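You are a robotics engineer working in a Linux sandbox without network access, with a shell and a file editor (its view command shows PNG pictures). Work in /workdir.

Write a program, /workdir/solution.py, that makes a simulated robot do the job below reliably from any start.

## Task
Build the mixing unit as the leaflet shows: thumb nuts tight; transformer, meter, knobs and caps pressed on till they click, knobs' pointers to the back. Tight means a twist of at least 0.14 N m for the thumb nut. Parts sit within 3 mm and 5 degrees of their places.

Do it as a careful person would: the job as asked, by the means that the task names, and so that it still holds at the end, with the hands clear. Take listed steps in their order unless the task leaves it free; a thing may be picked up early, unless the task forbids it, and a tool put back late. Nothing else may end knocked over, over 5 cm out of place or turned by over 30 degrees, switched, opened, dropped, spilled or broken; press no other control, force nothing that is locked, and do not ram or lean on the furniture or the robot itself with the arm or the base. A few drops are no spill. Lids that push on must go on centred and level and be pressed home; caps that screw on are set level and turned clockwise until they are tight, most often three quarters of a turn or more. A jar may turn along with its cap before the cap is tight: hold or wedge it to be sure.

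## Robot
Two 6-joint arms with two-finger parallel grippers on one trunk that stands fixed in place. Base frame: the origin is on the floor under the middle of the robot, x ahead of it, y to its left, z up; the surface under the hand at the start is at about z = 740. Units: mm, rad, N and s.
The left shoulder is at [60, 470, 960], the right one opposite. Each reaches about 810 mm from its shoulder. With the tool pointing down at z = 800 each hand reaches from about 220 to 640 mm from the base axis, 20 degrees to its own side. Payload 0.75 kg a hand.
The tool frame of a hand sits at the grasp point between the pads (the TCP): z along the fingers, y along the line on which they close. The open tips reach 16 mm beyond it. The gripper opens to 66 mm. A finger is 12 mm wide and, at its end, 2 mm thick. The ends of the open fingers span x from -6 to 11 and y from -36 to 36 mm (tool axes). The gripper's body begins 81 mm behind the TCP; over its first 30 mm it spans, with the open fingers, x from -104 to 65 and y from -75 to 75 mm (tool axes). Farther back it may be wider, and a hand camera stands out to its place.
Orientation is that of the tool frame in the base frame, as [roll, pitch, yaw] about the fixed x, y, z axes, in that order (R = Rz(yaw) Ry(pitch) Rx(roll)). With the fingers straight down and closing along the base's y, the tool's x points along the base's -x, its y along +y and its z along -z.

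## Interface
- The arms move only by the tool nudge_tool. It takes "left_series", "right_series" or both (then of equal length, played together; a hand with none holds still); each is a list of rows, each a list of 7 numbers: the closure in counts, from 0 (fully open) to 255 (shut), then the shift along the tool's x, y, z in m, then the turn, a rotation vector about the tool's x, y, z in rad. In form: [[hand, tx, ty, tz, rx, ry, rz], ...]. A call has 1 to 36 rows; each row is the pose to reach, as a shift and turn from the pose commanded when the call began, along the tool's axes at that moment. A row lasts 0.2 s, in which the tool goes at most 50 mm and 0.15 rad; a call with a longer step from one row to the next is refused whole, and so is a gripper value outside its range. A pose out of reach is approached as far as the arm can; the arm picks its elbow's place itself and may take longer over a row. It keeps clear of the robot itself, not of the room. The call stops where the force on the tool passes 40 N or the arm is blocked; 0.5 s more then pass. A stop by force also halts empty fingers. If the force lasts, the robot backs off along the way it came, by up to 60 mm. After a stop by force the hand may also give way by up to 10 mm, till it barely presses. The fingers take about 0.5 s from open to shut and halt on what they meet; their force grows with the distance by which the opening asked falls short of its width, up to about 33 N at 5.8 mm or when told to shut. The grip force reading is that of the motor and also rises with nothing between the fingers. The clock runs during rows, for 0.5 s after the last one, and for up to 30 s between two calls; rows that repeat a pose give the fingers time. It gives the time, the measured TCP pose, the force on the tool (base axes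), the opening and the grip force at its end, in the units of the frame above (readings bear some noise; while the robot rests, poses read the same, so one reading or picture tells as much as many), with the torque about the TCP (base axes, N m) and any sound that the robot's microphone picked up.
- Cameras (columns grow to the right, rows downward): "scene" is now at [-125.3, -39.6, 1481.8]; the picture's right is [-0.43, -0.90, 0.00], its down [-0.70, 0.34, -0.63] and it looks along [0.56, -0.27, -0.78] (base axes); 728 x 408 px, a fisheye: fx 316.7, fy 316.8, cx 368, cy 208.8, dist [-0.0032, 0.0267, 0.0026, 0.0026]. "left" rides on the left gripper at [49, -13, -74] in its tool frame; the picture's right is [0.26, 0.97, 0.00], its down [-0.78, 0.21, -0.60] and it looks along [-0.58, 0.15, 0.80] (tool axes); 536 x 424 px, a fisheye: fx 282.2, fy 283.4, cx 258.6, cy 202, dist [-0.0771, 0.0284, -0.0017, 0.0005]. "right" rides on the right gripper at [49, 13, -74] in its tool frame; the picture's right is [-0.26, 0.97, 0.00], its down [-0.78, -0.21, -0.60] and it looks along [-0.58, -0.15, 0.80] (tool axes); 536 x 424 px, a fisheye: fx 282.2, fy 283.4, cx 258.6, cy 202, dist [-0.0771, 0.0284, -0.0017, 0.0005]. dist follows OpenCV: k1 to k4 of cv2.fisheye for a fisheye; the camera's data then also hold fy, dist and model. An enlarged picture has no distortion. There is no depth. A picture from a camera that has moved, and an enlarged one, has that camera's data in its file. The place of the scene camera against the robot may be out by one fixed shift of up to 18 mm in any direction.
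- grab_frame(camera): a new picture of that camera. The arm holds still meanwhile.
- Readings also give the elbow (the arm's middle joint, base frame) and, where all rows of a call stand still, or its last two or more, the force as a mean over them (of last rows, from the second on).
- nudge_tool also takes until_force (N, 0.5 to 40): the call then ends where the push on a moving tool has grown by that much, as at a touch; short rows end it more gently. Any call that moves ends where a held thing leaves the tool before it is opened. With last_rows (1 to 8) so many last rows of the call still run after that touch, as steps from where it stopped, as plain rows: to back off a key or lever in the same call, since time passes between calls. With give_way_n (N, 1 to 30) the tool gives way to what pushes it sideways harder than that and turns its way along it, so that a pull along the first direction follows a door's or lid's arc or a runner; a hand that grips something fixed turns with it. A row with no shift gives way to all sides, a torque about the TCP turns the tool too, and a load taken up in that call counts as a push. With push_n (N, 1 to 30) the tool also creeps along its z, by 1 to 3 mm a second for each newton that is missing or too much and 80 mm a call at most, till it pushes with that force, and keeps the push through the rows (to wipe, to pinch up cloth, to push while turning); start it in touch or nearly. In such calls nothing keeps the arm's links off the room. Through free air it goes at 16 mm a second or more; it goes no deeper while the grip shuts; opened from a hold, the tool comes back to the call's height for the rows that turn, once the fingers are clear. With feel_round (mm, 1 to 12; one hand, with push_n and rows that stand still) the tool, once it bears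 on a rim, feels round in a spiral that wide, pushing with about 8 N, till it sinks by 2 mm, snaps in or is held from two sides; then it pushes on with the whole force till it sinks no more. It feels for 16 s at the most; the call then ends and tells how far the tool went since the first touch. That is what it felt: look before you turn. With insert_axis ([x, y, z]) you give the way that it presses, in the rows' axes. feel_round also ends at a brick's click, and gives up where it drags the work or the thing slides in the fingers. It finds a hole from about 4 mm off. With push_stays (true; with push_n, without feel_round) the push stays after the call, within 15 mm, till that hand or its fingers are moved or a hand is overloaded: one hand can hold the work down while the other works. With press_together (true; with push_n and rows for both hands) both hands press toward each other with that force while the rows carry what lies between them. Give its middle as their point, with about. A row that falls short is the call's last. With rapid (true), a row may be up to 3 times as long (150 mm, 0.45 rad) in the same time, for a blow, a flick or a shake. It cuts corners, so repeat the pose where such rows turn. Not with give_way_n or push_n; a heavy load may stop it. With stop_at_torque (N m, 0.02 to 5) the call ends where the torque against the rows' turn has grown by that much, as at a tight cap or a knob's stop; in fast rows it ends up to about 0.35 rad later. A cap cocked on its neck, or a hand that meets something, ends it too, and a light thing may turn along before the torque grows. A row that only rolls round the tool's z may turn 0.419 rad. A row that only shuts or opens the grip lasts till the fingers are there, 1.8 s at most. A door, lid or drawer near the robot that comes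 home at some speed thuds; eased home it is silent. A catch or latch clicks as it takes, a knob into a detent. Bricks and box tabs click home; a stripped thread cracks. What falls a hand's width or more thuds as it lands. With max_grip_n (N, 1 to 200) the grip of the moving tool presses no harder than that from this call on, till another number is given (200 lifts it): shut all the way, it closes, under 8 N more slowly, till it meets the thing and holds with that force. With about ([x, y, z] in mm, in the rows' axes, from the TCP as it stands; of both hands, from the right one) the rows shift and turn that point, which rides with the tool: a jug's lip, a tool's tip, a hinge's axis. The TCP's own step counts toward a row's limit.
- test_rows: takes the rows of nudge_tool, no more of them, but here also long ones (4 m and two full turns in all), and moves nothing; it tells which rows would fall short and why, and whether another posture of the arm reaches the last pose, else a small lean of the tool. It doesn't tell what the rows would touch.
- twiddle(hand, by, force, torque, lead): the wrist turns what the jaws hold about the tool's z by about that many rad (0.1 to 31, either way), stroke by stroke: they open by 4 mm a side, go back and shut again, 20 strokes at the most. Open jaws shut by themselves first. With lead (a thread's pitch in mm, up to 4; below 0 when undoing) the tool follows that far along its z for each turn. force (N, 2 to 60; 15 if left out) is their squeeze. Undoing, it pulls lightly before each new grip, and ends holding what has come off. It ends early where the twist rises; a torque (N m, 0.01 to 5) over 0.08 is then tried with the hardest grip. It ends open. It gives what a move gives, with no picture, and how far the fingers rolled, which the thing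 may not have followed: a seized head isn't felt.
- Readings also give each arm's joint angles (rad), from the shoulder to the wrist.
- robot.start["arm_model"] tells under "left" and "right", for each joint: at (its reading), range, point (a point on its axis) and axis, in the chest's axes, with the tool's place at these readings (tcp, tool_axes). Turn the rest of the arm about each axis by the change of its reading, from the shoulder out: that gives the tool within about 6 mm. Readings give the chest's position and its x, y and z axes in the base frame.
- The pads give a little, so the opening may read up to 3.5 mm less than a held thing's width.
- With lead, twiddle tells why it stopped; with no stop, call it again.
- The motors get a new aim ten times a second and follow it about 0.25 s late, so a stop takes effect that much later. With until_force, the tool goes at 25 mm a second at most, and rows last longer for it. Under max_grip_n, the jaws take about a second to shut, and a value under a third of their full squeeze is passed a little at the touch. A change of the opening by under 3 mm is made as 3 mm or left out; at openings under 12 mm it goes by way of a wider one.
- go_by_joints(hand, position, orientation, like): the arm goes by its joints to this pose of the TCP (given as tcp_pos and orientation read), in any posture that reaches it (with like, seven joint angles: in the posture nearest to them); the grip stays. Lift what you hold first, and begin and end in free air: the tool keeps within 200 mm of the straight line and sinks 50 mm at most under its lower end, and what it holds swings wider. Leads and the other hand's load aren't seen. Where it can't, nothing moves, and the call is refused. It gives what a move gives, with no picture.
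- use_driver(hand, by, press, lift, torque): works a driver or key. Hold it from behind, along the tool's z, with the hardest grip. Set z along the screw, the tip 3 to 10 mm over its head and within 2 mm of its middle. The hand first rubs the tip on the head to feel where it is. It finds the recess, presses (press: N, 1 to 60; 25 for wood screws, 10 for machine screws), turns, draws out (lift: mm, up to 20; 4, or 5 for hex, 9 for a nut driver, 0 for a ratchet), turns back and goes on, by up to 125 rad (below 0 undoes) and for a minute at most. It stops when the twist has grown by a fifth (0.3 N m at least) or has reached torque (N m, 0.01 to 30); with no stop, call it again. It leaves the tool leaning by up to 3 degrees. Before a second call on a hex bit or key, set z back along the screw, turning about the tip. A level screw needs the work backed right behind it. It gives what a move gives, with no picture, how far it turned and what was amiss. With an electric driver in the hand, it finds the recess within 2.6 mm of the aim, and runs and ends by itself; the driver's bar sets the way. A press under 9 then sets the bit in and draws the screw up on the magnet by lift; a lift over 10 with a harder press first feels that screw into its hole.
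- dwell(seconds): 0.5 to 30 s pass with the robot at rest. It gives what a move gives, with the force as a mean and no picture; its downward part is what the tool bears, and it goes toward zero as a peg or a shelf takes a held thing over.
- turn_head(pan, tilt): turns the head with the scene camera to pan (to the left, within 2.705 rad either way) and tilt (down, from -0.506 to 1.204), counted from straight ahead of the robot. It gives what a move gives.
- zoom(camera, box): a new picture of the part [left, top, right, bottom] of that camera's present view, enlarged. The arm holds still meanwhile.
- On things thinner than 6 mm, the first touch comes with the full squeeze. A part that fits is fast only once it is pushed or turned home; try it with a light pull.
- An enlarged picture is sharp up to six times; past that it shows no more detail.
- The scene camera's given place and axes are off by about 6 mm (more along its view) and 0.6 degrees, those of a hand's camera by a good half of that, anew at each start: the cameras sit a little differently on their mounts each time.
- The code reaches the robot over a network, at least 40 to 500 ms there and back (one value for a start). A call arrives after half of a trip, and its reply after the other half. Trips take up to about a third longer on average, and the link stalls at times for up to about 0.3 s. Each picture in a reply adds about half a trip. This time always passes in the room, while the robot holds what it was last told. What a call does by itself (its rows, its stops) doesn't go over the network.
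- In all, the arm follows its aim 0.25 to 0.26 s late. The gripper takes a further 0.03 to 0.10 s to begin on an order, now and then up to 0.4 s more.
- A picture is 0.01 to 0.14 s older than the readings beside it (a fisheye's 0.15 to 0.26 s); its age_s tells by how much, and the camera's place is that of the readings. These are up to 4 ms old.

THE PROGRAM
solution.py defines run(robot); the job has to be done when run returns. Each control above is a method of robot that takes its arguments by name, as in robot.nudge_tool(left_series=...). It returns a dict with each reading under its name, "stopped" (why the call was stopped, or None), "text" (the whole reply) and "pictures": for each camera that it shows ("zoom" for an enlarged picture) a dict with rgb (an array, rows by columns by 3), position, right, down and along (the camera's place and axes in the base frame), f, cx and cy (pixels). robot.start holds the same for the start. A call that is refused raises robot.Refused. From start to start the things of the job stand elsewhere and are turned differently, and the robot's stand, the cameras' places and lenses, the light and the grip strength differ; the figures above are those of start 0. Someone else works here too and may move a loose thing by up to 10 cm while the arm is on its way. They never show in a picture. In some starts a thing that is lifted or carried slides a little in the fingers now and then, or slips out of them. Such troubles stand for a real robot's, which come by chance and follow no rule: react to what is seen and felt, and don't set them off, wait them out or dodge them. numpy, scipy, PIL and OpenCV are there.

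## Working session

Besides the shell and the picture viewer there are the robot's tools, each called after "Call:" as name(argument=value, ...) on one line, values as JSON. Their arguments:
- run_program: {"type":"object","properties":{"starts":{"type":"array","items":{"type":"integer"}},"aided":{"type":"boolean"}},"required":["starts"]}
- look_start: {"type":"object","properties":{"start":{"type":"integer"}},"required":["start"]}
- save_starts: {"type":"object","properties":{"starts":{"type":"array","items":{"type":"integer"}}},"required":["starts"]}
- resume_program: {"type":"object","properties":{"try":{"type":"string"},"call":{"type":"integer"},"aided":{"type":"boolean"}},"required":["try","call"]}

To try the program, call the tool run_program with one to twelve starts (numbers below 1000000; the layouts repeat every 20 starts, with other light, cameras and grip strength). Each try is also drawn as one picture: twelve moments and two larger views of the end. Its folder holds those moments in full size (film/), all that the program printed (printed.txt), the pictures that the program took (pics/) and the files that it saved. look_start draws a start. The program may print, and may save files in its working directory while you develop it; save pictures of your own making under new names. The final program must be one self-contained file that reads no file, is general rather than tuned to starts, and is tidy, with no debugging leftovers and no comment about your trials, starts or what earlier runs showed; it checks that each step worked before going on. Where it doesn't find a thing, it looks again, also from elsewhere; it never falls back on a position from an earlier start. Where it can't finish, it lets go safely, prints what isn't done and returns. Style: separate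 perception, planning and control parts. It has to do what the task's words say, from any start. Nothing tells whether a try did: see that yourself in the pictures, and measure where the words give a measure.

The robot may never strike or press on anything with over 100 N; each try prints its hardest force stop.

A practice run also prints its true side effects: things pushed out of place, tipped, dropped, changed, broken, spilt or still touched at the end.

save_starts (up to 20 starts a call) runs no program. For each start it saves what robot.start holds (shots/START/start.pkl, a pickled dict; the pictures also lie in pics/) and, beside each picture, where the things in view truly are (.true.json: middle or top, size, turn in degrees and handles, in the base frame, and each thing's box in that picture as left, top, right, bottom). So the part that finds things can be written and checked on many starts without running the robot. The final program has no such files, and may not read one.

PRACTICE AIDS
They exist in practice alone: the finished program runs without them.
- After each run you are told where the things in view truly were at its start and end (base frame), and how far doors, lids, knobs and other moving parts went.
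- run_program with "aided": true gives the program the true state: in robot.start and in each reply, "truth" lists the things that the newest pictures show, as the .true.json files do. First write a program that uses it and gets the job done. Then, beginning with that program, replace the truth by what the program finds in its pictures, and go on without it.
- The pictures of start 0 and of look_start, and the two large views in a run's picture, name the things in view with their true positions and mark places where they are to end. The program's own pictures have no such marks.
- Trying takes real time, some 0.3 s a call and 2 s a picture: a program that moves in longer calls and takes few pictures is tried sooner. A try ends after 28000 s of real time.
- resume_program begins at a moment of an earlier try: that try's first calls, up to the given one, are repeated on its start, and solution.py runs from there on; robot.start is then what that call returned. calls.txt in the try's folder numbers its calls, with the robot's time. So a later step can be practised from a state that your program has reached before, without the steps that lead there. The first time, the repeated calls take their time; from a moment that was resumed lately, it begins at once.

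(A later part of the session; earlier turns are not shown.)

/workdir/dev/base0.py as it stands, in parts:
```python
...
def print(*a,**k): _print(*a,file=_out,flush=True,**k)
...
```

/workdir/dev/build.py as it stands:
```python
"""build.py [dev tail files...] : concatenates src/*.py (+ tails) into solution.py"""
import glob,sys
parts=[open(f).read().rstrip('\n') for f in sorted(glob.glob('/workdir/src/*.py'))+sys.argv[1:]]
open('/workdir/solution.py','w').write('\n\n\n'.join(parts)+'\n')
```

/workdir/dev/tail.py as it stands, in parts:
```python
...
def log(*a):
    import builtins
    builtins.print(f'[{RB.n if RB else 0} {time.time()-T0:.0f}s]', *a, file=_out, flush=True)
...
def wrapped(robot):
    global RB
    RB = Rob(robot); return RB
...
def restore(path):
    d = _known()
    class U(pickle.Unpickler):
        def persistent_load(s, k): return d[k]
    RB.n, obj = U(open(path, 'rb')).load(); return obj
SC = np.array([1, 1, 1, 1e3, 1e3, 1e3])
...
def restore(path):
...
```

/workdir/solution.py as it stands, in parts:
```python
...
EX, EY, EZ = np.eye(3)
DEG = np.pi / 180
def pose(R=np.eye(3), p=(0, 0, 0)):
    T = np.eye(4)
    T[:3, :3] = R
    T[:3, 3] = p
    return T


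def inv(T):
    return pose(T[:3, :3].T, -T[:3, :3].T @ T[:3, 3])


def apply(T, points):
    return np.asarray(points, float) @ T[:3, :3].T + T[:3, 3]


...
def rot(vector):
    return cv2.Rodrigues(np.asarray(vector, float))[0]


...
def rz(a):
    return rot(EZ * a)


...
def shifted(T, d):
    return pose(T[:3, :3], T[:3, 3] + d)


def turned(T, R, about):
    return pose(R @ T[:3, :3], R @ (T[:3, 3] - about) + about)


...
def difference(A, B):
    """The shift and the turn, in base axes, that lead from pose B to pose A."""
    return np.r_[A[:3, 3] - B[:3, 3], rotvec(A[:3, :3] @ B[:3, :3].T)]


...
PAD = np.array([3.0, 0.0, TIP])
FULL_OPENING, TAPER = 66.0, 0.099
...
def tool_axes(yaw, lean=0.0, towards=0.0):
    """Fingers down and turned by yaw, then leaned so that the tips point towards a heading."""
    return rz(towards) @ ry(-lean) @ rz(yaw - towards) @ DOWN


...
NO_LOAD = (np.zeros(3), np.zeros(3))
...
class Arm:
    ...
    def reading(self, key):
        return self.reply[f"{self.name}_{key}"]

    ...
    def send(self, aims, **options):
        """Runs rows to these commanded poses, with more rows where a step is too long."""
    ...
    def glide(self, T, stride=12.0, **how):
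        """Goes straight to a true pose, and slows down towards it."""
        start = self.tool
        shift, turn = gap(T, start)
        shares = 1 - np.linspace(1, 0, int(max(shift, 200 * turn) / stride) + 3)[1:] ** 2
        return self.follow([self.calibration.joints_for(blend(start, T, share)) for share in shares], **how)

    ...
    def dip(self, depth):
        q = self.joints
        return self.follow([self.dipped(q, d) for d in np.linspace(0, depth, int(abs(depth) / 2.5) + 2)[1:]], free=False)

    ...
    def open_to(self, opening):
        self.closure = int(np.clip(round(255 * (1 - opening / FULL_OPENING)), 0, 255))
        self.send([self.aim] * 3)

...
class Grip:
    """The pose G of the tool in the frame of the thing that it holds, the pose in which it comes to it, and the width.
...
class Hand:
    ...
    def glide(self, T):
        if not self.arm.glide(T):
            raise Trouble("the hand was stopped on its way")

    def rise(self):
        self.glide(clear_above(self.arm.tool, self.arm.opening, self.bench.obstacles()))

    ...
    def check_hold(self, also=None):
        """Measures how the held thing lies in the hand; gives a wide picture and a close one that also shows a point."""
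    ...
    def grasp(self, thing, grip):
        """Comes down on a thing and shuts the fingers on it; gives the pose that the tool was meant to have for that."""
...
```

```bash
cd /workdir; cat src/h_control.py; cat src/k_planning.py
```

```text
# =====================================================================================
# Control: moving one soft arm to true poses
# =====================================================================================

STIFFNESS = np.array([90.0, 330.0, 300.0, 25.0, 130.0, 10.0])
SCATTER = np.array([0.9, 1.5, 3.0, 1.5, 2.5, 1.7]) * 1e-3
NO_LOAD = (np.zeros(3), np.zeros(3))
ROW_SHIFT, ROW_TURN, MOST_ROWS = 48.0, 0.14, 36


class Arm:
    """One arm with its hand. Its joints stop short of their aims, so each move allows for that lag."""

    def __init__(self, robot, name):
        self.robot, self.name = robot, name
        self.linkage = Linkage(name)
        self.calibration = Calibration(self.linkage)
        self.reply = robot.start
        self.read = self.aim = self._read_pose()
        self.aim_is_known = False
        self.closure = 0
        self.trim = np.zeros((2, 6))
        self.load = NO_LOAD
        self.clicks = 0
        self.failed_grips = []

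    def reading(self, key):
        return self.reply[f"{self.name}_{key}"]

    def _read_pose(self):
        return pose(Rotation.from_euler("xyz", self.reading("orientation")).as_matrix(), self.reading("tcp_pos"))

    def _take(self, reply, aim):
        """Notes a reply; gives whether the call ran freely to its end."""
        self.reply = reply
        self.read = self._read_pose()
        self.aim = self.read if reply["stopped"] else aim
        self.aim_is_known &= not reply["stopped"]
        self.clicks += any(sound in reply["text"].lower() for sound in ("click", "snap"))
        return not reply["stopped"] and "leant on" not in reply["text"]

    @property
    def joints(self):
        return self.linkage.inverse(self.read)

    @property
    def tool(self):
        return self.calibration.true_pose(self.joints)

    @property
    def shoulder(self):
        return self.linkage.shoulder + self.calibration.errors[:3]

    @property
    def opening(self):
        return self.reading("opening")

    def jacobian(self, q, point):
        origins, axes, read = self.linkage.frames(q)
        return twists(origins, axes, apply(read, point))

    def give(self, q, point, force):
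        """How far each joint yields to a force in N on a point of the tool."""
        return force @ self.jacobian(q, point)[:3] / 1000 / STIFFNESS

    def lag(self, q, way):
        """Where each joint comes to rest against its aim when it moves this way (1, -1, or 0 for not at all)."""
        reach = norm(self.linkage.wrist_offset(self.linkage.forward(q))[:2])
        sag = np.array([0, 4.5 + 0.0335 * reach, 5, 0, 1, 0]) * 1e-3 + self.give(q, *self.load)
        friction = np.array([2.3, 4.5 + 0.018 * reach, 6, 2.8, 4, 2.5]) * 1e-3
        return sag - way * friction + ((1 + way) * self.trim[0] + (1 - way) * self.trim[1]) / 2

    def send(self, aims, **options):
        """Runs rows to these commanded poses, with more rows where a step is too long."""
        path = [self.aim]
        for T in aims:
            shift, turn = gap(T, path[-1])
            n = int(max(shift / ROW_SHIFT, turn / ROW_TURN) / (3 if options.get("rapid") else 1)) + 1
            path += [blend(path[-1], T, k / n) for k in range(1, n + 1)]
        for first in range(1, len(path), MOST_ROWS):
            chunk = path[first:first + MOST_ROWS]
            rows = [[int(self.closure), *(D[:3, 3] / 1000).tolist(), *rotvec(D).tolist()]
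                    for D in inv(self.aim) @ np.array(chunk)]
            if not self._take(self.robot.nudge_tool(**{f"{self.name}_series": rows}, **options), chunk[-1]):
                return False
        return True

    def set_aim_anew(self):
        """Rows count from the aim, which drifts, and is unknown after a stop. A move by the joints to where they are sets it."""
        q = self.joints
        aim = self.linkage.forward(q - self.lag(q, 0))
        with suppress(self.robot.Refused):
            reply = self.robot.go_by_joints(hand=self.name, position=aim[:3, 3].tolist(), like=np.insert(q, 2, 0).tolist(),
                                            orientation=Rotation.from_matrix(aim[:3, :3]).as_euler("xyz").tolist())
            self.aim_is_known = True
            self._take(reply, aim)

    def swing(self, stops):
        """Goes through free air, by the joints' straight way from one stop to the next; gives whether it got there."""
        path, self.aim_is_known = [self.joints], False
        for q in stops:
            poses = [self.linkage.forward(between) for between in np.linspace(path[-1], q, 9)]
            shift, turn = np.sum([gap(a, b) for a, b in zip(poses, poses[1:])], 0)
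            rows = max(shift / 55, turn / 0.22) + min(max(shift / 10, turn / 0.05), 3)
            path += list(path[-1] + np.outer(1 - np.cos(np.linspace(0, np.pi, int(rows) + 2)[1:]), q - path[-1]) / 2)
        return self.follow(path[1:], free=False, rapid=True) and gap(self.read, poses[-1])[0] < 20

    def follow(self, path, free=True, **options):
        """Leads the joints along a path. At its end the aims go to the middle of the friction, where nothing creeps."""
        if not self.aim_is_known:
            self.set_aim_anew()
        stops = np.array([self.joints, *path])
        ways = np.sign(np.diff(stops, axis=0)) * (np.ptp(stops, axis=0) > 3e-4)
        aims = [q - self.lag(q, way) for q, way in zip([*stops, stops[-1]], [ways[0], *ways, 0])]
        done = self.send([self.linkage.forward(q) for q in aims], **options)
        if done and free and self.aim_is_known:
            miss = np.clip(self.joints - stops[-1], -0.01, 0.01)
            self.trim += 0.3 * miss * np.array([ways[-1] >= 0, ways[-1] <= 0])
        return done

    def glide(self, T, stride=12.0, **how):
        """Goes straight to a true pose, and slows down towards it."""
        start = self.tool
        shift, turn = gap(T, start)
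        shares = 1 - np.linspace(1, 0, int(max(shift, 200 * turn) / stride) + 3)[1:] ** 2
        return self.follow([self.calibration.joints_for(blend(start, T, share)) for share in shares], **how)

    def settle(self, T, point=PAD, lever=25.0, within=0.35, tries=16, for_dip=False):
        """Sets a point of the tool right, or right for a dip, with the few joints that do it best.

        A turn counts as much as it moves something lever mm from the point. Each try comes out a little by chance.
        """
        for tried in range(tries):
            q = self.joints
            J = self.jacobian(q, point)
            weights = np.diag([1, 1, 0.35 if for_dip else 0.6, lever / 2, lever / 2, lever])
            weights[:2, 2] = -J[:2, 1] / J[2, 1] * for_dip
            wanted = weights @ difference(T @ pose(p=point), self.tool @ pose(p=point))
            choices = []
            for used in grid(*[(0, 1)] * 6):
                A = weights @ J * used
                step = np.linalg.solve(A.T @ A + 100 * np.eye(6), A.T @ wanted)
                choices.append((norm(A @ step - wanted) ** 2 + norm(A * SCATTER) ** 2 + 100 * step @ step, step))
            step = min(choices, key=lambda choice: choice[0])[1]
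            log('      settle', wanted, step * 1e3)
            if norm(wanted) < within * (1 + tried / 8) or not step.any():
                break
            self.follow([q + 0.7 * step, q + step])

    def dipped(self, q, depth):
        """The joints after the shoulder alone has lowered the tool; no other move is as true to its line."""
        return q - np.eye(6)[1] * depth / self.jacobian(q, PAD)[2, 1]

    def before_dip(self, T, depth):
        return self.calibration.true_pose(self.dipped(self.calibration.joints_for(T), -depth))

    def dip(self, depth):
        q = self.joints
        return self.follow([self.dipped(q, d) for d in np.linspace(0, depth, int(abs(depth) / 2.5) + 2)[1:]], free=False)

    def sink(self, depth):
        """Goes straight down from where it is, as far as it can."""
        return self.glide(shifted(self.tool, -depth * EZ), 4.0, free=False)

    def work_down(self, shift, radii):
        """Makes a shift with a small circling, which frees what catches on an edge."""
        T, shares = self.tool, np.linspace(0, 1, 22)[1:]
        circling = [rz(4 * np.pi * s) @ EX * (*radii, 0) * min(1, 5 * (1 - s)) for s in shares]
        path = [shifted(T, round_about + shift * min(1, 1.5 * s)) for s, round_about in zip(shares, circling)]
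        return self.follow([self.calibration.joints_for(P) for P in path], free=False)

    def press(self, T, force):
        """Goes down to a true pose just below, bears on with about so many N, and eases off."""
        q = self.calibration.joints_for(T)
        give = self.give(q, PAD, -force * EZ)
        way = np.tanh((q - self.calibration.joints_for(shifted(T, EZ * 5))) / 0.002)
        aims = [q - self.lag(q, way) + share * give for share in (0, 0.25, 0.5, 0.75, 1, 1, 1, 0.5)]
        return self.send([self.linkage.forward(aim) for aim in [*aims, q - self.lag(q, 0)]])

    def spin(self, T, centre, angle, shift=np.zeros(3), pace=0.38):
        """Turns the hand from a true pose, clockwise about the upright through a point, and shifts it on the way."""
        shares = np.linspace(0, 1, int(abs(angle) / pace) + 2)[1:]
        path = [self.calibration.joints_for(shifted(turned(T, rz(-angle * s), centre), shift * s)) for s in shares]
        return self.follow(path, free=False, rapid=True)

    def twist(self, T):
        """Turns the hand on to a true pose; gives the torque against that in N m."""
        self.follow([self.calibration.joints_for(T)] * 2, free=False)
        return self.reading("torque")[2]

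    def open_to(self, opening):
        self.closure = int(np.clip(round(255 * (1 - opening / FULL_OPENING)), 0, 255))
        self.send([self.aim] * 3)

    def shut(self):
        self.open_to(0.0)
        return self.opening


# =====================================================================================
# Planning: what an arm can reach without touching anything, and the way there
# =====================================================================================

WRIST_REACH = 596.0
CRUISE_HEIGHT, CRUISE_ROOM = 890.0, 24.0
JOINT_MARGIN = np.array([0.1, 0.04, 0.1, 0.1, 0.1, 0.15])


def finger_skin():
    """Rows of x, z and outward distance that cover a finger."""
    rows = []
    for z in np.linspace(TIP, -70, 22):
        front = np.interp(z, (-81, -46, -30, TIP), (22, 28, 18.3, 9.1))
        back = np.interp(z, (-81, -50, TIP), (-36, -25, -1))
        thick = np.interp(z, (-42, -30, TIP), (22, 18.4, 1.6))
        rows += [(x, z, outward) for x in np.linspace(back, front, 3 if z > 0 else 6) for outward in (0, thick)]
    return np.array(rows)


FINGER_SKIN = finger_skin()
RAIL = grid([-26, 0, 26], np.linspace(-76, 76, 11), [-73, -103])
BRACKET = grid(np.linspace(-121, -40, 6), [-26, 0, 26], [-93, -116, -140])
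CAMERA = grid([45, 65], [-27, 0, 27], [-68, -97])
HAND_SKIN = np.vstack([RAIL, BRACKET, CAMERA])


def finger_points(opening):
    return np.hstack([finger_point(side, opening, *FINGER_SKIN.T) for side in (1, -1)]).T


def distance_to(obstacles, points, near=60.0):
    """The least distance from the points to the obstacles, up to near."""
    least = near
    for shape, T in obstacles:
        local = (points - T[:3, 3]) @ T[:3, :3]
        close = local[((local > shape.bounds[0] - least) & (local < shape.bounds[1] + least)).all(1)]
        if len(close):
            least = min(least, shape.distance(close).min())
    return least


def arm_room(arm, T, obstacles, near=30.0):
    """The room left round the body of the hand and the forearm when the tool is at T."""
    elbow, wrist = arm.linkage.frames(arm.linkage.inverse(T))[0][2:4]
    links = np.vstack([np.linspace(elbow, wrist, 13), np.linspace(wrist, apply(T, (0, 0, -125)), 4)])
    return min(distance_to(obstacles, apply(T, HAND_SKIN), near), distance_to(obstacles, links, near + 38) - 38)


def arm_blockers(arm):
    """Rough shapes for what an arm hides from the head."""
    joints, _, T = arm.linkage.frames(arm.joints)
    chain = [joints[0] - EZ * 150, joints[0], joints[2], joints[3], apply(T, (0, 0, -90))]
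    blockers = [(hand_shape(arm.opening), arm.tool, -4.0)]
    for a, b in zip(chain, chain[1:]):
        link = Shape(1e3)
        link.cylinder(0, 0, -40, norm(b - a) + 40, 105)
        blockers.append((link, pose(turn_onto(EZ, b - a), a), 0.0))
    return blockers


def finger_room(T, opening, obstacles, near=30.0):
    return distance_to(obstacles, apply(T, finger_points(opening)), near)


def joint_room(arm, T):
    """How far, in rad, a pose is from the ends of the joints' ranges; negative where it is out of reach."""
    T = shifted(T, arm.linkage.shoulder - arm.shoulder)
    spare = WRIST_REACH - norm(arm.linkage.wrist_offset(T))
    if spare < 0:
        return spare
    q = arm.linkage.inverse(T)
    return min((q - JOINT_RANGE[:, 0] - JOINT_MARGIN).min(), (JOINT_RANGE[:, 1] - q - JOINT_MARGIN).min(),
               q[4] - 0.3, 1.7 - abs(q[3]))


def is_free(arm, T, opening, obstacles, room):
    return (joint_room(arm, T) > 0 and arm_room(arm, T, obstacles, room) >= room
            and finger_room(T, opening, obstacles, room) >= room)


def free_turn(arm, T, centre, sense, obstacles):
    """How far the hand can turn about the upright through a point; sense is 1 for clockwise and -1 for the other way."""
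    def is_blocked(P):
        return abs(arm.linkage.inverse(P)[5]) > max(2.8, roll) or arm_room(arm, P, obstacles, 12) < min(12, room - 0.5)

    roll, room = abs(arm.linkage.inverse(T)[5]), arm_room(arm, T, obstacles, 13)
    angles = sense * np.arange(0, 5.8, 0.1)
    return next((a for a, b in zip(angles, angles[1:]) if is_blocked(turned(T, rz(-b), centre))), angles[-1])


def bearing(arm, point):
    return heading(point - arm.linkage.shoulder)


def view_pose(mount, point, distance, R, through=(14, 0, 16)):
    """The tool's pose at which its camera sees a point from this far, in line with a point of the tool."""
    eye = mount[:3, 3]
    return pose(R, point - R @ (eye + unit(through - eye) * distance))


def drawn_in(arm, towards, radius, height):
    return pose(tool_axes(towards), (arm.linkage.shoulder + rz(towards) @ (radius, 0, 0)) * (1, 1, 0) + EZ * height)


def way_room(arm, start, goal, obstacles, load):
    """The least room for the arm, and for the fingers with their load, along the joints' straight way."""
    a, b = arm.calibration.joints_for(start), arm.calibration.joints_for(goal)
    shift, turn = gap(start, goal)[0], np.abs(b - a).max()
    carried = np.vstack([finger_points(arm.opening), *load])
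    return np.min([(arm_room(arm, T, obstacles, 40), distance_to(obstacles, apply(T, carried), 40))
                   for T in map(arm.calibration.true_pose, np.linspace(a, b, int(np.ceil(max(shift / 15, turn / 0.12))) + 1))], 0)


def raised(arm, T, height):
    """A pose lifted to a height, and drawn towards the shoulder as far as the arm needs that."""
    T = shifted(T, EZ * max(height - T[2, 3], 0))
    inward = unit((arm.shoulder - T[:3, 3]) * (1, 1, 0))
    return next((P for P in (shifted(T, inward * d) for d in range(0, 50, 8)) if joint_room(arm, P) > 0), T)


def way_out(arm, T, height, obstacles, load):
    """Poses that lead up from T, to this height at least, and away from the walls, till there is room to swing."""
    for level in (height, T[2, 3] + 30, CRUISE_HEIGHT):
        P = raised(arm, T, max(level, height))
        if way_room(arm, P, P, obstacles, load).min() > CRUISE_ROOM + 4:
            return [P]
    aside = (shifted(P, rz(towards) @ (36, 0, 15)) for towards in np.arange(8) * np.pi / 4)
    return [P, max((Q for Q in aside if joint_room(arm, Q) > 0), default=P,
                   key=lambda Q: min(arm_room(arm, Q, obstacles, 60), finger_room(Q, arm.opening, obstacles, 60)))]


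def route(arm, goal, obstacles, load=()):
    """Poses that lead from where the arm is up into free air, across, and down to the goal; or None."""
    ends = (arm.tool, goal)
    near = [drawn_in(arm, bearing(arm, T[:3, 3]), 270, 960) for T in ends]
    middle = drawn_in(arm, arm.linkage.sense * 50 * DEG, 400, 950)
    best = (0.55, None)
    for height, stops in [(0, []), (CRUISE_HEIGHT, []), (CRUISE_HEIGHT + 40, []),
                          *((CRUISE_HEIGHT, stops) for stops in ([middle], near[:1], near[1:], near))]:
        up, down = (way_out(arm, T, height, obstacles, load) for T in ends)
        across = [up[-1], *stops, down[-1]]
        needed = np.clip(0.85 * np.min([way_room(arm, T, T, obstacles, load) for T in (up[-1], down[-1])], 0), 3, CRUISE_ROOM)
        share = np.min([way_room(arm, a, b, obstacles, load) / needed for a, b in zip(across, across[1:])])
        if share > best[0]:
            best = (share, [*up, *stops, *down[::-1], goal])
        if share >= 1:
            break
    return best[1]


def calibration_views(arm, mount, targets, obstacles, count):
    """Pairs of a target and a pose that sees it, in postures as unlike each other as can be."""
    random = np.random.default_rng(0)
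    views = []
    for tries in range(6000):
        if tries > 500 and len(views) > 60:
            break
        target = targets[random.integers(len(targets))]
        point = target.T[:3, 3] + EZ * 15
        ahead = bearing(arm, point)
        R = tool_axes(ahead + random.uniform(-2.6, 2.6), random.uniform(0, 40 * DEG), random.uniform(-np.pi, np.pi))
        T = view_pose(mount, point, random.uniform(200, 330), R)
        steep = unit(apply(T, mount[:3, 3]) - point)[2] > 0.62
        if steep and is_free(arm, T, FULL_OPENING, obstacles, 45):
            views.append((target, T))
    joints = np.array([arm.linkage.inverse(T) for _, T in views]) * (2, 2, 1.5, 1, 1, 0.4)
    chosen = [int(np.linalg.norm(joints - joints.mean(0), axis=1).argmin())]
    while len(chosen) < min(count, len(views)):
        chosen.append(int(np.linalg.norm(joints[:, None] - joints[chosen], axis=2).min(1).argmax()))
    return [views[i] for i in chosen]
```

```bash
cd /workdir; python3 dev/slips.py 043 | cut -c1-150; python3 dev/slips.py 042 | cut -c1-150; grep -A10 "^def panel_grips" backup/src_1310/l_grips.py; grep -n "Fixture(" src/*.py | cut -c1-220; cat dev/slips.py | head -30
```

```text
043_start220 21
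043_start222 10
043_start225 0
043_start226 23 16:[-0.0, -0.0, 1.0, -12.0, 24.0, 3.0]
043_start231 0
043_start232 20
043_start235 24 16:[-0.0, -0.0, 1.0, -17.0, 18.0, -18.0]
043_start236 24
043_start237 19 5:OUT 9:[1.0, 0.0, 2.0, 10.0, -4.0, 0.0] 10:[0.0, 0.0, 1.0, 1.0, 9.0, -61.0] 11:[-1.0, 0.0, 1.0, 5.0, -25.0, 56.0] 15:[-0.0, -0.0, 1.0
043_start238 23
043_start239 0
042_start201 25 2:[0.0, -0.0, 0.0, 11.0, 73.0, -2.0] 3:[-1.0, 0.0, 0.0, -15.0, 35.0, -186.0] 10:[0.0, 0.0, 3.0, -8.0, 4.0, -33.0] 13:[0.0, -0.0, 1.0, 
042_start203 24 8:[-0.0, 1.0, 0.0, -2.0, -2.0, 0.0]
042_start204 21
042_start206 0
042_start207 21 5:[0.0, 1.0, 1.0, 5.0, 3.0, 12.0] 16:[-0.0, 0.0, 1.0, -19.0, 16.0, -7.0] 18:[0.0, 0.0, 1.0, 27.0, -17.0, 10.0]
042_start208 24 3:OUT 3:[3.0, 1.0, 3.0, 27.0, -18.0, -28.0] 4:[0.0, -0.0, -1.0, 13.0, -12.0, 0.0] 6:[0.0, 0.0, 1.0, 0.0, -1.0, 0.0] 15:[1.0, 0.0, 1.0,
042_start209 22 4:[-0.0, 0.0, -1.0, 11.0, -21.0, -0.0] 17:[0.0, -0.0, -1.0, 9.0, 2.0, 12.0]
042_start210 22 7:[1.0, -0.0, 2.0, -1.0, 17.0, 0.0]
042_start213 21 5:OUT 5:[0.0, -0.0, 1.0, 60.0, 83.0, 103.0] 8:[1.0, 0.0, 1.0, -8.0, 7.0, 5.0] 11:[0.0, -0.0, -0.0, -6.0, -5.0, 45.0] 13:[-1.0, -0.0, -
042_start214 23 2:[0.0, -0.0, -0.0, 17.0, 48.0, -7.0] 3:[3.0, 0.0, -0.0, -13.0, -22.0, -190.0]
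def panel_grips():
    """Grips with the tips down on the plate, on the right handle's front leg, which leans flat against the lower finger."""
    for lean, cost in ((10, 0.0), (0, 0.15), (20, 0.15), (-10, 0.4)):
        grip = Grip(np.array([-32.5, -117, 7.5]), 0.0, lean * DEG, 8.0, cost)
        grip.G = grip.coming = turned(grip.G, rx(TAPER), apply(grip.G, PAD))
        grip.spares, grip.sink = (9,), 6.0
        yield grip


def shoving_poses(case, way):
    """Poses of the open fingers 12 mm short of a wall of the case, first those that don't wedge on its rim."""
src/m_bench.py:17:        self.case = Fixture("case", copy.deepcopy(CASE), (179.4, 259.2), CASE_RIM, 0.0, 0.72)
src/m_bench.py:18:        self.board = Fixture("board", BOARD, (150, 210), BOARD_THICKNESS, 1.0, 0.62)
src/m_bench.py:19:        self.panel = Fixture("panel", PANEL, (180, 260), PANEL_THICKNESS, 3.5, 0.78)
import re,glob,numpy as np,sys
for f in sorted(glob.glob(f'/workdir/runs/{sys.argv[1]}_*/out.txt')):
    step=0;k=None;n=0;ev=[]
    for l in open(f):
        if 'STEP' in l: step=int(l.split()[3])
        if 'at grip' in l: k=0;n+=1
        if ' dip ' in l or ' put ' in l or 'sunk' in l or 'TROUBLE' in l: k=None
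        if 'left the tool' in l and step not in (6,7,8,9): ev.append(f'{step}:OUT')
        if ' hold ' in l and k is not None:
            v=np.array(re.findall(r'\[([^\[\]]*)\]',l)[1].split(),float);k+=1
            if k>1 and (np.linalg.norm(v[:3])>0.7 or np.linalg.norm(v[3:])>45): ev.append(f'{step}:{v.round(0).tolist()}')
    print(f.split('/')[-2],n,*ev)
```

```bash
cd /workdir; for s in 231 245 246; do echo "== $s"; grep -v "settle\|withheld" runs/045_start$s/out.txt | sed -n '/STEP 5/,/CHECKPOINT s5/p' | grep -v "parts \[" | cut -c1-150 | head -32; done
```

```text
== 231
[343 684s] STEP 5 the panel
[343 684s] case needs 2 [-1. -0. -0.]
[343 684s] grip 0.21829788285187746 11.482473916745825
[347 688s]     sight panel [0.98] 564 [-0.96  0.19  0.48  2.4  -0.69  0.74]
[349 690s]     at grip [ 0.82  0.04  1.18 -0.53  0.65  1.  ]
[353 696s]     hold 0.94 [-0.31 -0.48  0.16 19.15 25.65 -7.74] 8.2
[355 699s]     hold 0.9 [ 0.04 -0.03  0.01 -0.08  2.43 -1.07] 8.2
[357 704s]     hold 0.95 [ 0.02 -0.03 -0.09  0.8   3.99 -1.97] 8.2
[357 704s]     sight case [0.84] 764 [-0.27  0.34 -0.12 -3.84  2.5  -2.57]
[359 706s]     hold 0.97 [ 0.    0.01  0.01  0.43  1.06 -0.31] 8.2
[359 706s]     sight case [0.84] 600 [ 0.42 -0.11  0.51  1.35  1.24 -1.57]
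[375 740s]     hold 0.38 [ -1.07   0.41   0.71 -48.72  54.54  85.71] 7.6
[375 740s] TROUBLE the panel is not in the hand as it should be
[377 750s]     hold 0.39 [ -0.54   0.74   1.25 -18.44 -55.89  41.37] 7.6
[380 765s]    >> nudge_tool stopped in row 6 (right hand): the held thing left the tool; the commanded pose is now the measured one
[380 765s] TROUBLE the hand was stopped on its way
[389 773s]    refound case 0.81 [-0.2  -0.06  0.    0.01 -0.04  3.59]
[389 785s]    refound panel 0.88 [  32.78  -25.22   -0.11    0.1     0.19 -173.14]
[389 792s] case needs 2 [-1. -0. -0.]
[389 792s] grip 0.21490322196256945 11.482473916745825
[393 800s]     sight panel [0.98] 564 [-1.09  0.21  0.27  7.63 10.42 -1.32]
[397 803s]     at grip [ 0.08 -0.86 -0.16 -2.01 -1.62 -0.21]
[401 807s]     hold 0.95 [-0.05 -0.52 -0.14 26.02 40.07  0.41] 8.2
[403 809s]     hold 0.94 [-0.03 -0.03  0.09  4.01  0.75  4.95] 8.6
[406 815s]     hold 0.93 [ 0.06 -0.06 -0.08  0.02  4.82 -3.04] 8.6
[406 815s]     sight case [0.84] 801 [ 0.28  0.36  0.07 -3.14  2.63 -2.62]
[408 817s]     hold 0.97 [-0.02  0.04 -0.01  0.33  0.4  -0.82] 8.6
[408 817s]     sight case [0.86] 612 [-0.47 -0.19  0.81  2.18 -0.28  0.24]
[418 826s]     hold 0.92 [ 0.04  0.02 -0.04 -1.41  2.67  1.51] 8.2
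[418 826s]    dip (0, 0) [-0.97 -0.42  8.18 -5.41 14.15  5.66] [0.1, -0.2, -4.9]
[420 833s]     hold 0.9 [  0.09  -0.01   0.21  -5.28 -19.32  11.33] 8.2
[420 833s]    sunk [ 0.54 -1.1  -0.39 -0.57 -3.08  2.88] [-0.1, -0.5, -3.5]
== 245
[356 645s] STEP 5 the panel
[356 645s] case needs 0 [-1. -0. -0.]
[356 645s] grip 0.21567153490814464 11.482473916745825
[360 649s]     sight panel [0.99] 521 [0.4  0.49 0.18 0.63 1.13 0.23]
[362 651s]     at grip [-0.43 -0.24  0.79  3.62  1.15 -2.52]
[366 660s]     hold 0.93 [ -0.08  -0.17   1.96  70.25 251.88 110.3 ] 7.9
[367 665s]    >> nudge_tool stopped in row 7 (right hand): the held thing left the tool; the commanded pose is now the measured one
[367 665s] TROUBLE the hand was stopped on its way
[374 670s]    refound case 0.82 [ 1.29  0.06 -0.03  0.03  0.03 -1.68]
[374 688s]    refound panel 0.98 [ 18.94 -12.04   0.02   0.06  -0.11 -33.33]
[374 691s] case needs 0 [-1. -0. -0.]
[374 691s] grip 0.21517263864597086 11.482473916745825
[378 699s]     sight panel [0.98] 526 [ 0.81  0.53 -0.04  0.31  0.6   0.32]
[381 701s]     at grip [-0.43  0.62 -0.55 -4.28  7.    3.9 ]
[385 706s]     hold 0.92 [-0.44 -0.69  0.76 59.66 31.17 19.33] 8.9
[387 709s]     hold 0.94 [-0.06 -0.02  0.04  7.22  0.25  8.6 ] 9.1
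[390 715s]     hold 0.91 [-0.01 -0.02 -0.17  8.39  0.08 10.22] 9.1
[390 715s]     sight case [0.82] 753 [-0.04  0.57 -1.2  -3.05  4.17  5.79]
[392 718s]     hold 0.91 [-0.01 -0.03  0.15 -0.27  1.37  1.38] 9.1
[392 718s]     sight case [0.83] 570 [-0.27 -0.7  -0.62 -3.6   0.12 -2.28]
[400 727s]     hold 0.88 [ 0.03  0.02 -0.05  0.89  1.06  4.35] 9.1
[400 727s]    dip (0, 0) [-0.15 -0.87  8.81 -2.72  6.5  -2.21] [-0.7, -0.2, -4.0]
[402 734s]     hold 0.87 [ 0.07  0.03  0.22 -2.95  2.94  8.21] 9.1
[402 734s]    sunk [ 1.47 -0.63  0.87  2.19  4.66 -7.26] [1.6, 0.8, -3.3]
[404 737s] CHECKPOINT s5 call 404
== 246
[300 623s] STEP 5 the panel
[300 623s] case needs 0 [-1. -0. -0.]
[300 623s] grip 0.2193693390554497 11.482473916745825
[304 627s]     sight panel [0.99] 562 [-0.21 -0.13  0.44  2.18  0.83  0.68]
[306 628s]     at grip [-1.22  0.02  0.41 -0.72  4.29 -6.66]
[310 632s]     hold 0.97 [ -0.19  -0.56  -0.15  11.09  38.48 -40.2 ] 8.4
[312 634s]     hold 0.93 [ 0.03 -0.03 -0.03 -0.36  8.23 -5.7 ] 8.4
[314 640s]     hold 0.95 [-0.01 -0.09 -0.05 -3.01 11.8  -9.67] 8.4
[314 640s]     sight case [0.83] 690 [-0.36  1.22  0.18 -0.32  3.5   1.36]
[316 642s]     hold 0.96 [ 0.03  0.01 -0.06  0.37  1.13 -0.58] 8.4
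[316 642s]     sight case [0.85] 566 [ 0.06 -0.63  0.81  2.25 -0.11 -3.91]
[328 667s]     hold 0.97 [ -1.85   0.82   1.95 -20.29 -11.82 133.88] 7.4
[328 667s]    dip (0, 0) [  18.37   -4.37   17.06   45.01    2.55 -130.08] [-3.0, 0.2, 7.8]
[330 678s]     hold 0.94 [ -0.3    0.08   0.48 128.19 220.33  50.71] 7.2
[330 678s] TROUBLE the panel has turned in the fingers
[331 683s]    >> nudge_tool stopped in row 4 (right hand): the held thing left the tool; the commanded pose is now the measured one
[337 688s]     put [-1.02  1.98  0.99 15.01 10.41 -8.79]
[346 786s]    refound case 0.38 [ 0.2  -0.74 -0.    0.01 -0.    1.48]
[346 817s]    refound panel 0.35 [-53.75 333.03  -0.96 -15.03 -10.43   2.54]
[347 839s]    askew panel 0.94 [  34.58  -11.32   57.93   -0.98   35.34 -150.67]
[347 842s] case needs 0 [-1. -0. -0.]
[347 842s] grip 0.1815200631247314 11.482473916745825
[351 849s]     sight panel [0.97] 562 [-0.01 -0.5  -0.22 -2.17 -0.07  0.58]
[354 851s]     at grip [ 0.34 -0.66  0.44 -5.04 -0.64  6.57]
[358 856s]     hold 0.96 [ 1.51 -0.42  2.14 11.78 22.19 -4.54] 8.2
[360 858s]     hold 0.94 [-0.01 -0.03  0.12 -0.9   1.17 -0.74] 8.2
[362 860s]     hold 0.95 [ 0.04  0.01 -0.12  0.61  2.65 -2.29] 8.2
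[362 860s]     sight case [0.82] 685 [ 0.11 -0.48  0.14 -2.41  1.17  2.59]
[364 862s]     hold 0.96 [ 0.25 -0.02  0.28  2.49 51.19 11.21] 8.2
[364 863s]     sight case [0.88] 554 [ 0.03  0.26  0.86  1.69  0.41 -1.46]
[371 870s]     hold 0.94 [ 0.03  0.   -0.05  0.22  6.43 -5.29] 8.4
[371 870s]    dip (0, 0) [-1.37  0.11  7.96  1.84 13.94  1.69] [0.6, 1.0, -4.3]
```

```bash
cd /workdir; cat dev/e20.py; cat dev/tail.py | head -90; grep -n "TAPER\|^PAD\|^TIP\|TIP =" src/c_things.py | head; grep -A12 "^def fit_held" src/*.py | cut -d- -f2-
```

```text
# resume from a checkpoint: knobs set on with a wrong pointer
_real = Hand.enter_part
_errs = [9, -14, 5, -5, 30]
def _enter(self, seat, place):
    _real(self, seat, place @ pose(rz(_errs.pop(0) * DEG)))
Hand.enter_part = _enter
def run(robot):
    robot = wrapped(robot)
    job = restore('/workdir/runs/037_start165/s5.ck')
    job.draw_case_near(-EY, FARTHEST_RIGHT); log('slid', job.slid)
    steps = job.steps()
    for k in range(10, 15):
        log('STEP', k, steps[k][0])
        if not job.attempt(steps[k][1]): break
    job.leave()
    log('END', job.slid)
# ---- dev harness ----
import pickle, time, sys, os, io, traceback
np.set_printoptions(precision=2, suppress=True, linewidth=170)
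_out = open('out.txt', 'w')
T0 = time.time()
def log(*a):
    import builtins
    builtins.print(f'[{RB.n if RB else 0} {time.time()-T0:.0f}s]', *a, file=_out, flush=True)
RB = None
class Rob:
    def __init__(s, r):
        s.r = r; s.start = r.start; s.Refused = r.Refused; s.n = 0; s.truth = {}; s.note(r.start); s.shots = []
    def note(s, reply):
        s.lasttruth = reply.get('truth') or getattr(s, 'lasttruth', [])
    def __getattr__(s, k):
        f = getattr(s.r, k)
        def call(**kw):
            r = f(**kw); s.n += 1; s.note(r)
            ex = [l for l in r['text'].split('\n') if not l.startswith(('left', 'right', 'chest', 'head', 't:', 'stops so', 'every row'))]
            if ex and k not in ('grab_frame', 'zoom'): log('   >>', k, ' | '.join(ex)[:400])
            return r
        return call
def wrapped(robot):
    global RB
    RB = Rob(robot); return RB
def truth(name): return [t for t in RB.lasttruth if t['name'] == name]
def dump(name, obj): pickle.dump(obj, open(name, 'wb'))
def plain(p): return dict(rgb=p.rgb, f=p.f[0], fy=p.f[1], cx=p.centre[0], cy=p.centre[1], dist=p.dist, model='fisheye' if p.dist is not None else None, camera=p.camera.copy())
def overlay(p, items, name):
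    im = np.ascontiguousarray(p.rgb[..., ::-1]).copy()
    for k, (shape, T) in enumerate(items):
        for u in Outline(shape, T, p, 3000).pixels: cv2.circle(im, (int(u[0]*16), int(u[1]*16)), 9, [(255,0,255),(0,255,255),(255,255,0)][k%3], -1, cv2.LINE_AA, 4)
    cv2.imwrite(name, im)
def _known():
    g = globals(); d = {k: v for k, v in g.items() if isinstance(v, type) and v.__module__ == Shape.__module__ or (k.isupper() and type(v).__name__ in ('Shape', 'Kind'))}
    d['ROBOT'] = RB; return d
def checkpoint(name, obj):
    ids = {id(v): k for k, v in _known().items()}
    class P(pickle.Pickler):
        def persistent_id(s, o): return ids.get(id(o))
    with open(name + '.ck', 'wb') as f: P(f).dump((RB.n, obj))
    log('CHECKPOINT', name, 'call', RB.n)
def restore(path):
    d = _known()
    class U(pickle.Unpickler):
        def persistent_load(s, k): return d[k]
    RB.n, obj = U(open(path, 'rb')).load(); return obj
SC = np.array([1, 1, 1, 1e3, 1e3, 1e3])
def snap(p, items, tag):
    os.makedirs('ov', exist_ok=True); overlay(p, items, f'ov/{RB.n:04d}_{tag}.jpg')
def resumed(robot, name):
    import glob
    return restore(sorted(glob.glob(f'/workdir/runs/*_start{os.getcwd().split("start")[-1]}/{name}.ck'))[-1])
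_restore = restore
def restore(path):
    job = _restore(path)
    seats = BOARD_SEATS + NUT_SEATS + KNOB_SEATS + CAP_SEATS
    same = lambda s: next(o for o in seats if o.name == s.name and np.allclose(o.place, s.place))
    job.bench.open_seats = [same(s) for s in job.bench.open_seats]
    job.mounted = {same(s): p for s, p in job.mounted.items()}
    job.clicked = {same(s) for s in job.clicked}
    return job
252:TIP = 17.5
253:PAD = np.array([3.0, 0.0, TIP])
254:FULL_OPENING, TAPER = 66.0, 0.099
259:    return np.array([x - 0.75 + 0.0043 * z, side * (opening / 2 + 0.14 + TAPER * (16 - z) + 0.008 * x + outward), z])
src/i_survey.py:def fit_held(fixture, hold, picture):
    """The fit of the board or the panel in the tool's frame, where it may have swung between the fingers."""
    shape = fixture.shape
    fits = [locate(shape, hold, [picture], [3, 1, 3, 0.05, 0.05, 0.05], 16, pivot=PAD)]
    if fits[0].score < fixture.sure:
        fits += [fit_edges(shape, turned(hold, rot(swing), PAD), [picture], [3, 1, 3, 0.1, 0.2, 0.1], pivot=PAD, most=250)
                 for swing in grid(np.linspace(-0.2, 0.2, 5), np.linspace(-0.4, 0.4, 9), [-0.1, 0, 0.1])]
    return max(fits, key=lambda fit: fit.score - 0.2 * gap(fit.T, hold)[1])


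def levelling(resting, eye):
    """The change of the world that puts these sizes and poses level on top of the mat."""
    points = np.vstack([apply(T, [(i * size[0] / 2, j * size[1] / 2, 0) for i in (1, -1) for j in (1, -1)])
```

```bash
cd /workdir; cat > dev/e22.py <<'EOF'
# panel grip variants, with a shake as a measure of the margin
def _grip(x=-32.5, lean=10, yaw=0, roll=1.0, sink=6.0, z=7.5):
    grip = Grip(np.array([x, -117, z]), yaw * DEG, lean * DEG, 8.0, 0)
    G = turned(grip.G, rot(rz(yaw * DEG) @ EX * roll * TAPER), apply(grip.G, PAD))
    grip.G = grip.coming = G
    grip.sink, grip.opening = sink, 19.0
    return grip
VARIANTS = [dict(), dict(x=-35), dict(x=-30), dict(lean=0), dict(lean=22), dict(lean=-10), dict(yaw=-8), dict(yaw=-15, lean=22), dict(yaw=8),
            dict(roll=0), dict(roll=2.5), dict(sink=3), dict(sink=11), dict(x=32.5, lean=10), dict(x=32.5, lean=0), dict()]
def run(robot):
    robot = wrapped(robot)
    job = restore('/workdir/runs/045_start222/s4.ck')
    hand, panel = job.hand, job.bench.panel
    arm = hand.arm
    for v in VARIANTS:
        grip = _grip(**v)
        try:
            T = hand.grasp(panel, grip)
            down = arm.tool
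            first = hand.hold
            arm.load = (hand.hold[:3, 3], -panel.weight * EZ)
            log('VARIANT', v, 'shut', arm.opening, arm.reading('grasp_force'), arm.reading('contact_force'), 'z', round((inv(panel.T) @ down @ np.r_[PAD, 1])[2], 1))
            hand.glide(shifted(T, EZ * 30))
            res = []
            for amp in (0, 8, 16, 28):
                if amp:
                    A = arm.aim
                    arm.send([shifted(A, EZ * amp), A, shifted(A, EZ * amp), A], rapid=True)
                hand.check_hold()
                d = difference(hand.hold @ inv(first) @ pose(p=PAD), pose(p=PAD)) * SC
                res.append((amp, d[3:].round().tolist(), arm.opening))
                if abs(d[4]) > 130: break
            log('RESULT', v, res)
        except Trouble as e:
            log('TROUBLE', v, e)
        if hand.held:
            arm.glide(shifted(down, EZ * 2)); arm.dip(2)
            hand.held = None; arm.load = NO_LOAD
            arm.open_to(20); hand.rise()
    log('END')
EOF
python3 dev/build.py dev/tail.py dev/e22.py; python3 - <<'EOF'
exec(open('/workdir/solution.py').read().split('# ---- dev harness')[0])
import inspect
print(tool_axes(-0.2,0.1,-0.2).round(2))
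EOF
```

```text
[[-0.98  0.2   0.1 ]
 [ 0.2   0.98 -0.02]
 [-0.1   0.   -1.  ]]
```

Call:
resume_program(try="045_start222", call=347, aided=true)

```text
start 222: the program ran to its end; ended at 1022 s after 275 calls; force stops 0; side effects: none; picture: runs/046_start222/film.png
truly, at the start (base frame, mm): circuit board middle [584.0, 57.0, 771.0], turned -90.0 degrees; mixing unit panel middle [579.0, -548.0, 766.0], turned -90.0 degrees; copper transformer middle [362.0, 188.0, 760.0], turned 95.0 degrees; level meter middle [452.0, 191.0, 760.0], turned 114.0 degrees; gain knob middle [441.0, -554.0, 756.0], turned 96.0 degrees; fader cap middle [321.0, -633.0, 747.0], turned -160.0 degrees; thumb nut middle [373.0, 36.0, 754.0], turned 95.0 degrees; gain knob middle [344.0, -518.0, 756.0], turned -84.0 degrees; fader cap middle [410.0, -662.0, 755.0], turned 123.0 degrees; thumb nut middle [348.0, 114.0, 754.0], turned 90.0 degrees; gain knob middle [460.0, -674.0, 756.0], turned 43.0 degrees; fader cap middle [406.0, -489.0, 755.0], turned -76.0 degrees; thumb nut middle [426.0, 79.0, 754.0], turned -131.0 degrees; gain knob middle [399.0, -602.0, 756.0], turned -163.0 degrees; thumb nut middle [360.0, -16.0, 754.0], turned -178.0 degrees; master knob middle [429.0, -16.0, 756.0], turned -143.0 degrees
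truly, at the end (base frame, mm): circuit board middle [448.0, -248.0, 783.0], turned -91.0 degrees; mixing unit panel middle [606.0, -555.0, 766.0], turned -88.0 degrees; copper transformer middle [507.0, -223.0, 774.0], turned 47.0 degrees; level meter middle [474.0, -322.0, 779.0], turned -92.0 degrees; thumb nut middle [373.0, 36.0, 754.0], turned 95.0 degrees; thumb nut middle [348.0, 114.0, 754.0], turned 90.0 degrees; gain knob middle [460.0, -674.0, 756.0], turned 43.0 degrees; thumb nut middle [426.0, 79.0, 754.0], turned -131.0 degrees; thumb nut middle [360.0, -16.0, 754.0], turned -178.0 degrees; master knob middle [429.0, -16.0, 756.0], turned -143.0 degrees; kit board middle [519.0, -463.0, 604.0], turned -90.0 degrees; kit board middle [509.0, -248.0, 744.0], turned -90.0 degrees
```

```bash
cd /workdir; grep "RESULT\|VARIANT\|TROUBLE\|>>" runs/046_start222/out.txt | cut -d']' -f2- | cut -c1-210
```

```text
 VARIANT {} shut 8.2 33.2 [-0.1, 0.3, 0.9] z 4.8
 RESULT {} [(0, [22.0, 249.0, 71.0], 7.5)]
 VARIANT {'x': -35} shut 7.8 33.2 [1.1, 0.1, 0.1] z 5.0
 RESULT {'x': -35} [(0, [24.0, 61.0, 40.0], 7.8), (8, [25.0, 64.0, 44.0], 7.8), (16, [24.0, 73.0, 46.0], 7.8), (28, [24.0, 83.0, 50.0], 7.8)]
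 VARIANT {'x': -30} shut 8.2 32.5 [-3.7, 2.2, 0.8] z 4.7
 RESULT {'x': -30} [(0, [20.0, 56.0, -4.0], 8.2), (8, [20.0, 57.0, -4.0], 8.2), (16, [20.0, 57.0, -3.0], 8.2), (28, [33.0, 85.0, 18.0], 8.5)]
 VARIANT {'lean': 0} shut 8.2 33.3 [4.7, -1.9, 1.0] z 3.6
 RESULT {'lean': 0} [(0, [25.0, 44.0, 5.0], 8.2), (8, [25.0, 44.0, 5.0], 8.2), (16, [26.0, 44.0, 7.0], 8.2), (28, [26.0, 45.0, 8.0], 8.2)]
 VARIANT {'lean': 22} shut 7.8 33.0 [-2.5, 1.9, 2.4] z 5.8
 RESULT {'lean': 22} [(0, [47.0, 83.0, 18.0], 8.2), (8, [45.0, 90.0, 19.0], 8.2), (16, [47.0, 229.0, 10.0], 7.5)]
 VARIANT {'lean': -10} shut 8.2 32.8 [5.0, -1.0, 4.2] z 5.2
 RESULT {'lean': -10} [(0, [4.0, 261.0, 42.0], 8.2)]
 VARIANT {'yaw': -8} shut 8.2 32.7 [0.7, -0.9, 2.2] z 4.7
 RESULT {'yaw': -8} [(0, [-1.0, -9.0, 38.0], 8.2), (8, [-1.0, -9.0, 39.0], 8.2), (16, [2.0, -13.0, 47.0], 8.2), (28, [17.0, -20.0, 69.0], 8.2)]
 VARIANT {'yaw': -15, 'lean': 22} shut 8.2 33.0 [-1.2, 0.5, 1.5] z 6.1
 RESULT {'yaw': -15, 'lean': 22} [(0, [35.0, 26.0, 40.0], 8.5), (8, [39.0, 33.0, 45.0], 8.2), (16, [41.0, 49.0, 48.0], 8.2), (28, [48.0, 85.0, 44.0], 8.2)]
 VARIANT {'yaw': 8} shut 7.8 33.0 [-3.2, 0.7, 0.9] z 5.8
 RESULT {'yaw': 8} [(0, [19.0, 238.0, 13.0], 7.5)]
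 VARIANT {'roll': 0} shut 7.1 32.5 [-2.7, 0.9, -0.7] z 4.2
 RESULT {'roll': 0} [(0, [82.0, 127.0, -6.0], 7.5), (8, [81.0, 137.0, -9.0], 7.5)]
 VARIANT {'roll': 2.5} shut 8.2 32.9 [-0.8, 0.6, 1.2] z 6.1
 TROUBLE {'roll': 2.5} the panel is not in the hand as it should be
 VARIANT {'sink': 3} shut 8.2 32.4 [-1.7, 1.9, 0.7] z 5.1
 RESULT {'sink': 3} [(0, [40.0, 86.0, 24.0], 8.5), (8, [38.0, 92.0, 26.0], 8.5), (16, [35.0, 111.0, 35.0], 8.5), (28, [-26.0, 278.0, 80.0], 7.5)]
 VARIANT {'sink': 11} shut 8.2 32.6 [-1.0, 0.9, 4.5] z 4.6
 RESULT {'sink': 11} [(0, [37.0, 64.0, 25.0], 8.5), (8, [37.0, 66.0, 26.0], 8.5), (16, [41.0, 73.0, 31.0], 8.5), (28, [35.0, 96.0, 47.0], 8.5)]
 VARIANT {'x': 32.5, 'lean': 10} shut 8.2 33.0 [6.3, -3.1, 2.3] z 4.2
 RESULT {'x': 32.5, 'lean': 10} [(0, [-13.0, -261.0, -83.0], 8.2)]
 TROUBLE {'x': 32.5, 'lean': 0} the arm was stopped on its way
 VARIANT {} shut 8.2 33.5 [-4.5, 2.5, 3.0] z 6.1
 TROUBLE {} the panel is not in the hand as it should be
```

```bash
cd /workdir; python3 - <<'EOF'
s=open('dev/e22.py').read()
a=s.index('VARIANTS = '); b=s.index('def run')
s=s[:a]+'''VARIANTS = [dict(lean=0, yaw=-4), dict(lean=0, yaw=-8), dict(lean=0, yaw=-12), dict(lean=5, yaw=-7), dict(lean=10, yaw=-7), dict(lean=10, yaw=-12), dict(lean=20, yaw=-9),
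            dict(lean=0, yaw=-7, x=-34.5), dict(lean=0, yaw=-7, x=-30.5), dict(lean=10, yaw=-8, x=-34.5), dict(lean=10, yaw=-8, x=-30.5), dict(lean=-10, yaw=-8), dict(lean=0), dict(lean=5, yaw=-7, sink=9), dict(lean=5, yaw=-7, sink=3), dict(lean=5, yaw=-7)]
'''+s[b:]
s=s.replace("(0, 8, 16, 28)","(0, 16, 28, 45)").replace("'z', round","arm.reading('torque'), 'z', round")
open('dev/e22.py','w').write(s)
EOF
python3 dev/build.py dev/tail.py dev/e22.py; grep -B3 "TROUBLE" runs/046_start222/out.txt | grep -v settle | cut -c1-150
```

```text
[539 457s]     at grip [ 0.53 -0.96  0.81 -4.66  1.83  1.65]
[541 460s] VARIANT {'roll': 2.5} shut 8.2 32.9 [-0.8, 0.6, 1.2] z 6.1
[543 466s]     hold 0.49 [ -2.02  -0.5   -1.03 -63.86 158.87 134.57] 8.2
[543 466s] TROUBLE {'roll': 2.5} the panel is not in the hand as it should be
--
[599 525s] VARIANT {'x': 32.5, 'lean': 10} shut 8.2 33.0 [6.3, -3.1, 2.3] z 4.2
[601 528s]     hold 0.98 [  -1.34   -0.55    1.6   -12.71 -261.49  -82.96] 8.2
[601 528s] RESULT {'x': 32.5, 'lean': 10} [(0, [-13.0, -261.0, -83.0], 8.2)]
[607 535s] TROUBLE {'x': 32.5, 'lean': 0} the arm was stopped on its way
--
[614 540s]     at grip [ 0.41 -0.85  0.57  1.08 -7.17 -2.87]
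[616 542s] VARIANT {} shut 8.2 33.5 [-4.5, 2.5, 3.0] z 6.1
[618 548s]     hold 0.62 [  0.84  -0.05   1.3    2.11 326.28 161.43] 7.5
[618 548s] TROUBLE {} the panel is not in the hand as it should be
```

Call:
resume_program(try="045_start222", call=347)

```text
start 222: the program ran to its end; ended at 1071 s after 341 calls; force stops 0; side effects: none; picture: runs/047_start222/film.png
truly, at the start (base frame, mm): circuit board middle [584.0, 57.0, 771.0], turned -90.0 degrees; mixing unit panel middle [579.0, -548.0, 766.0], turned -90.0 degrees; copper transformer middle [362.0, 188.0, 760.0], turned 95.0 degrees; level meter middle [452.0, 191.0, 760.0], turned 114.0 degrees; gain knob middle [441.0, -554.0, 756.0], turned 96.0 degrees; fader cap middle [321.0, -633.0, 747.0], turned -160.0 degrees; thumb nut middle [373.0, 36.0, 754.0], turned 95.0 degrees; gain knob middle [344.0, -518.0, 756.0], turned -84.0 degrees; fader cap middle [410.0, -662.0, 755.0], turned 123.0 degrees; thumb nut middle [348.0, 114.0, 754.0], turned 90.0 degrees; gain knob middle [460.0, -674.0, 756.0], turned 43.0 degrees; fader cap middle [406.0, -489.0, 755.0], turned -76.0 degrees; thumb nut middle [426.0, 79.0, 754.0], turned -131.0 degrees; gain knob middle [399.0, -602.0, 756.0], turned -163.0 degrees; thumb nut middle [360.0, -16.0, 754.0], turned -178.0 degrees; master knob middle [429.0, -16.0, 756.0], turned -143.0 degrees
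truly, at the end (base frame, mm): circuit board middle [448.0, -248.0, 783.0], turned -91.0 degrees; mixing unit panel middle [615.0, -545.0, 766.0], turned -91.0 degrees; copper transformer middle [507.0, -223.0, 774.0], turned 47.0 degrees; level meter middle [474.0, -322.0, 779.0], turned -92.0 degrees; gain knob middle [441.0, -554.0, 756.0], turned 96.0 degrees; thumb nut middle [373.0, 36.0, 754.0], turned 95.0 degrees; fader cap middle [410.0, -662.0, 755.0], turned 123.0 degrees; thumb nut middle [348.0, 114.0, 754.0], turned 90.0 degrees; gain knob middle [460.0, -674.0, 756.0], turned 43.0 degrees; fader cap middle [406.0, -489.0, 755.0], turned -76.0 degrees; thumb nut middle [426.0, 79.0, 754.0], turned -131.0 degrees; gain knob middle [399.0, -602.0, 756.0], turned -163.0 degrees; thumb nut middle [360.0, -16.0, 754.0], turned -178.0 degrees; master knob middle [429.0, -16.0, 756.0], turned -143.0 degrees; kit board middle [519.0, -463.0, 604.0], turned -90.0 degrees; kit board middle [509.0, -248.0, 744.0], turned -90.0 degrees
```

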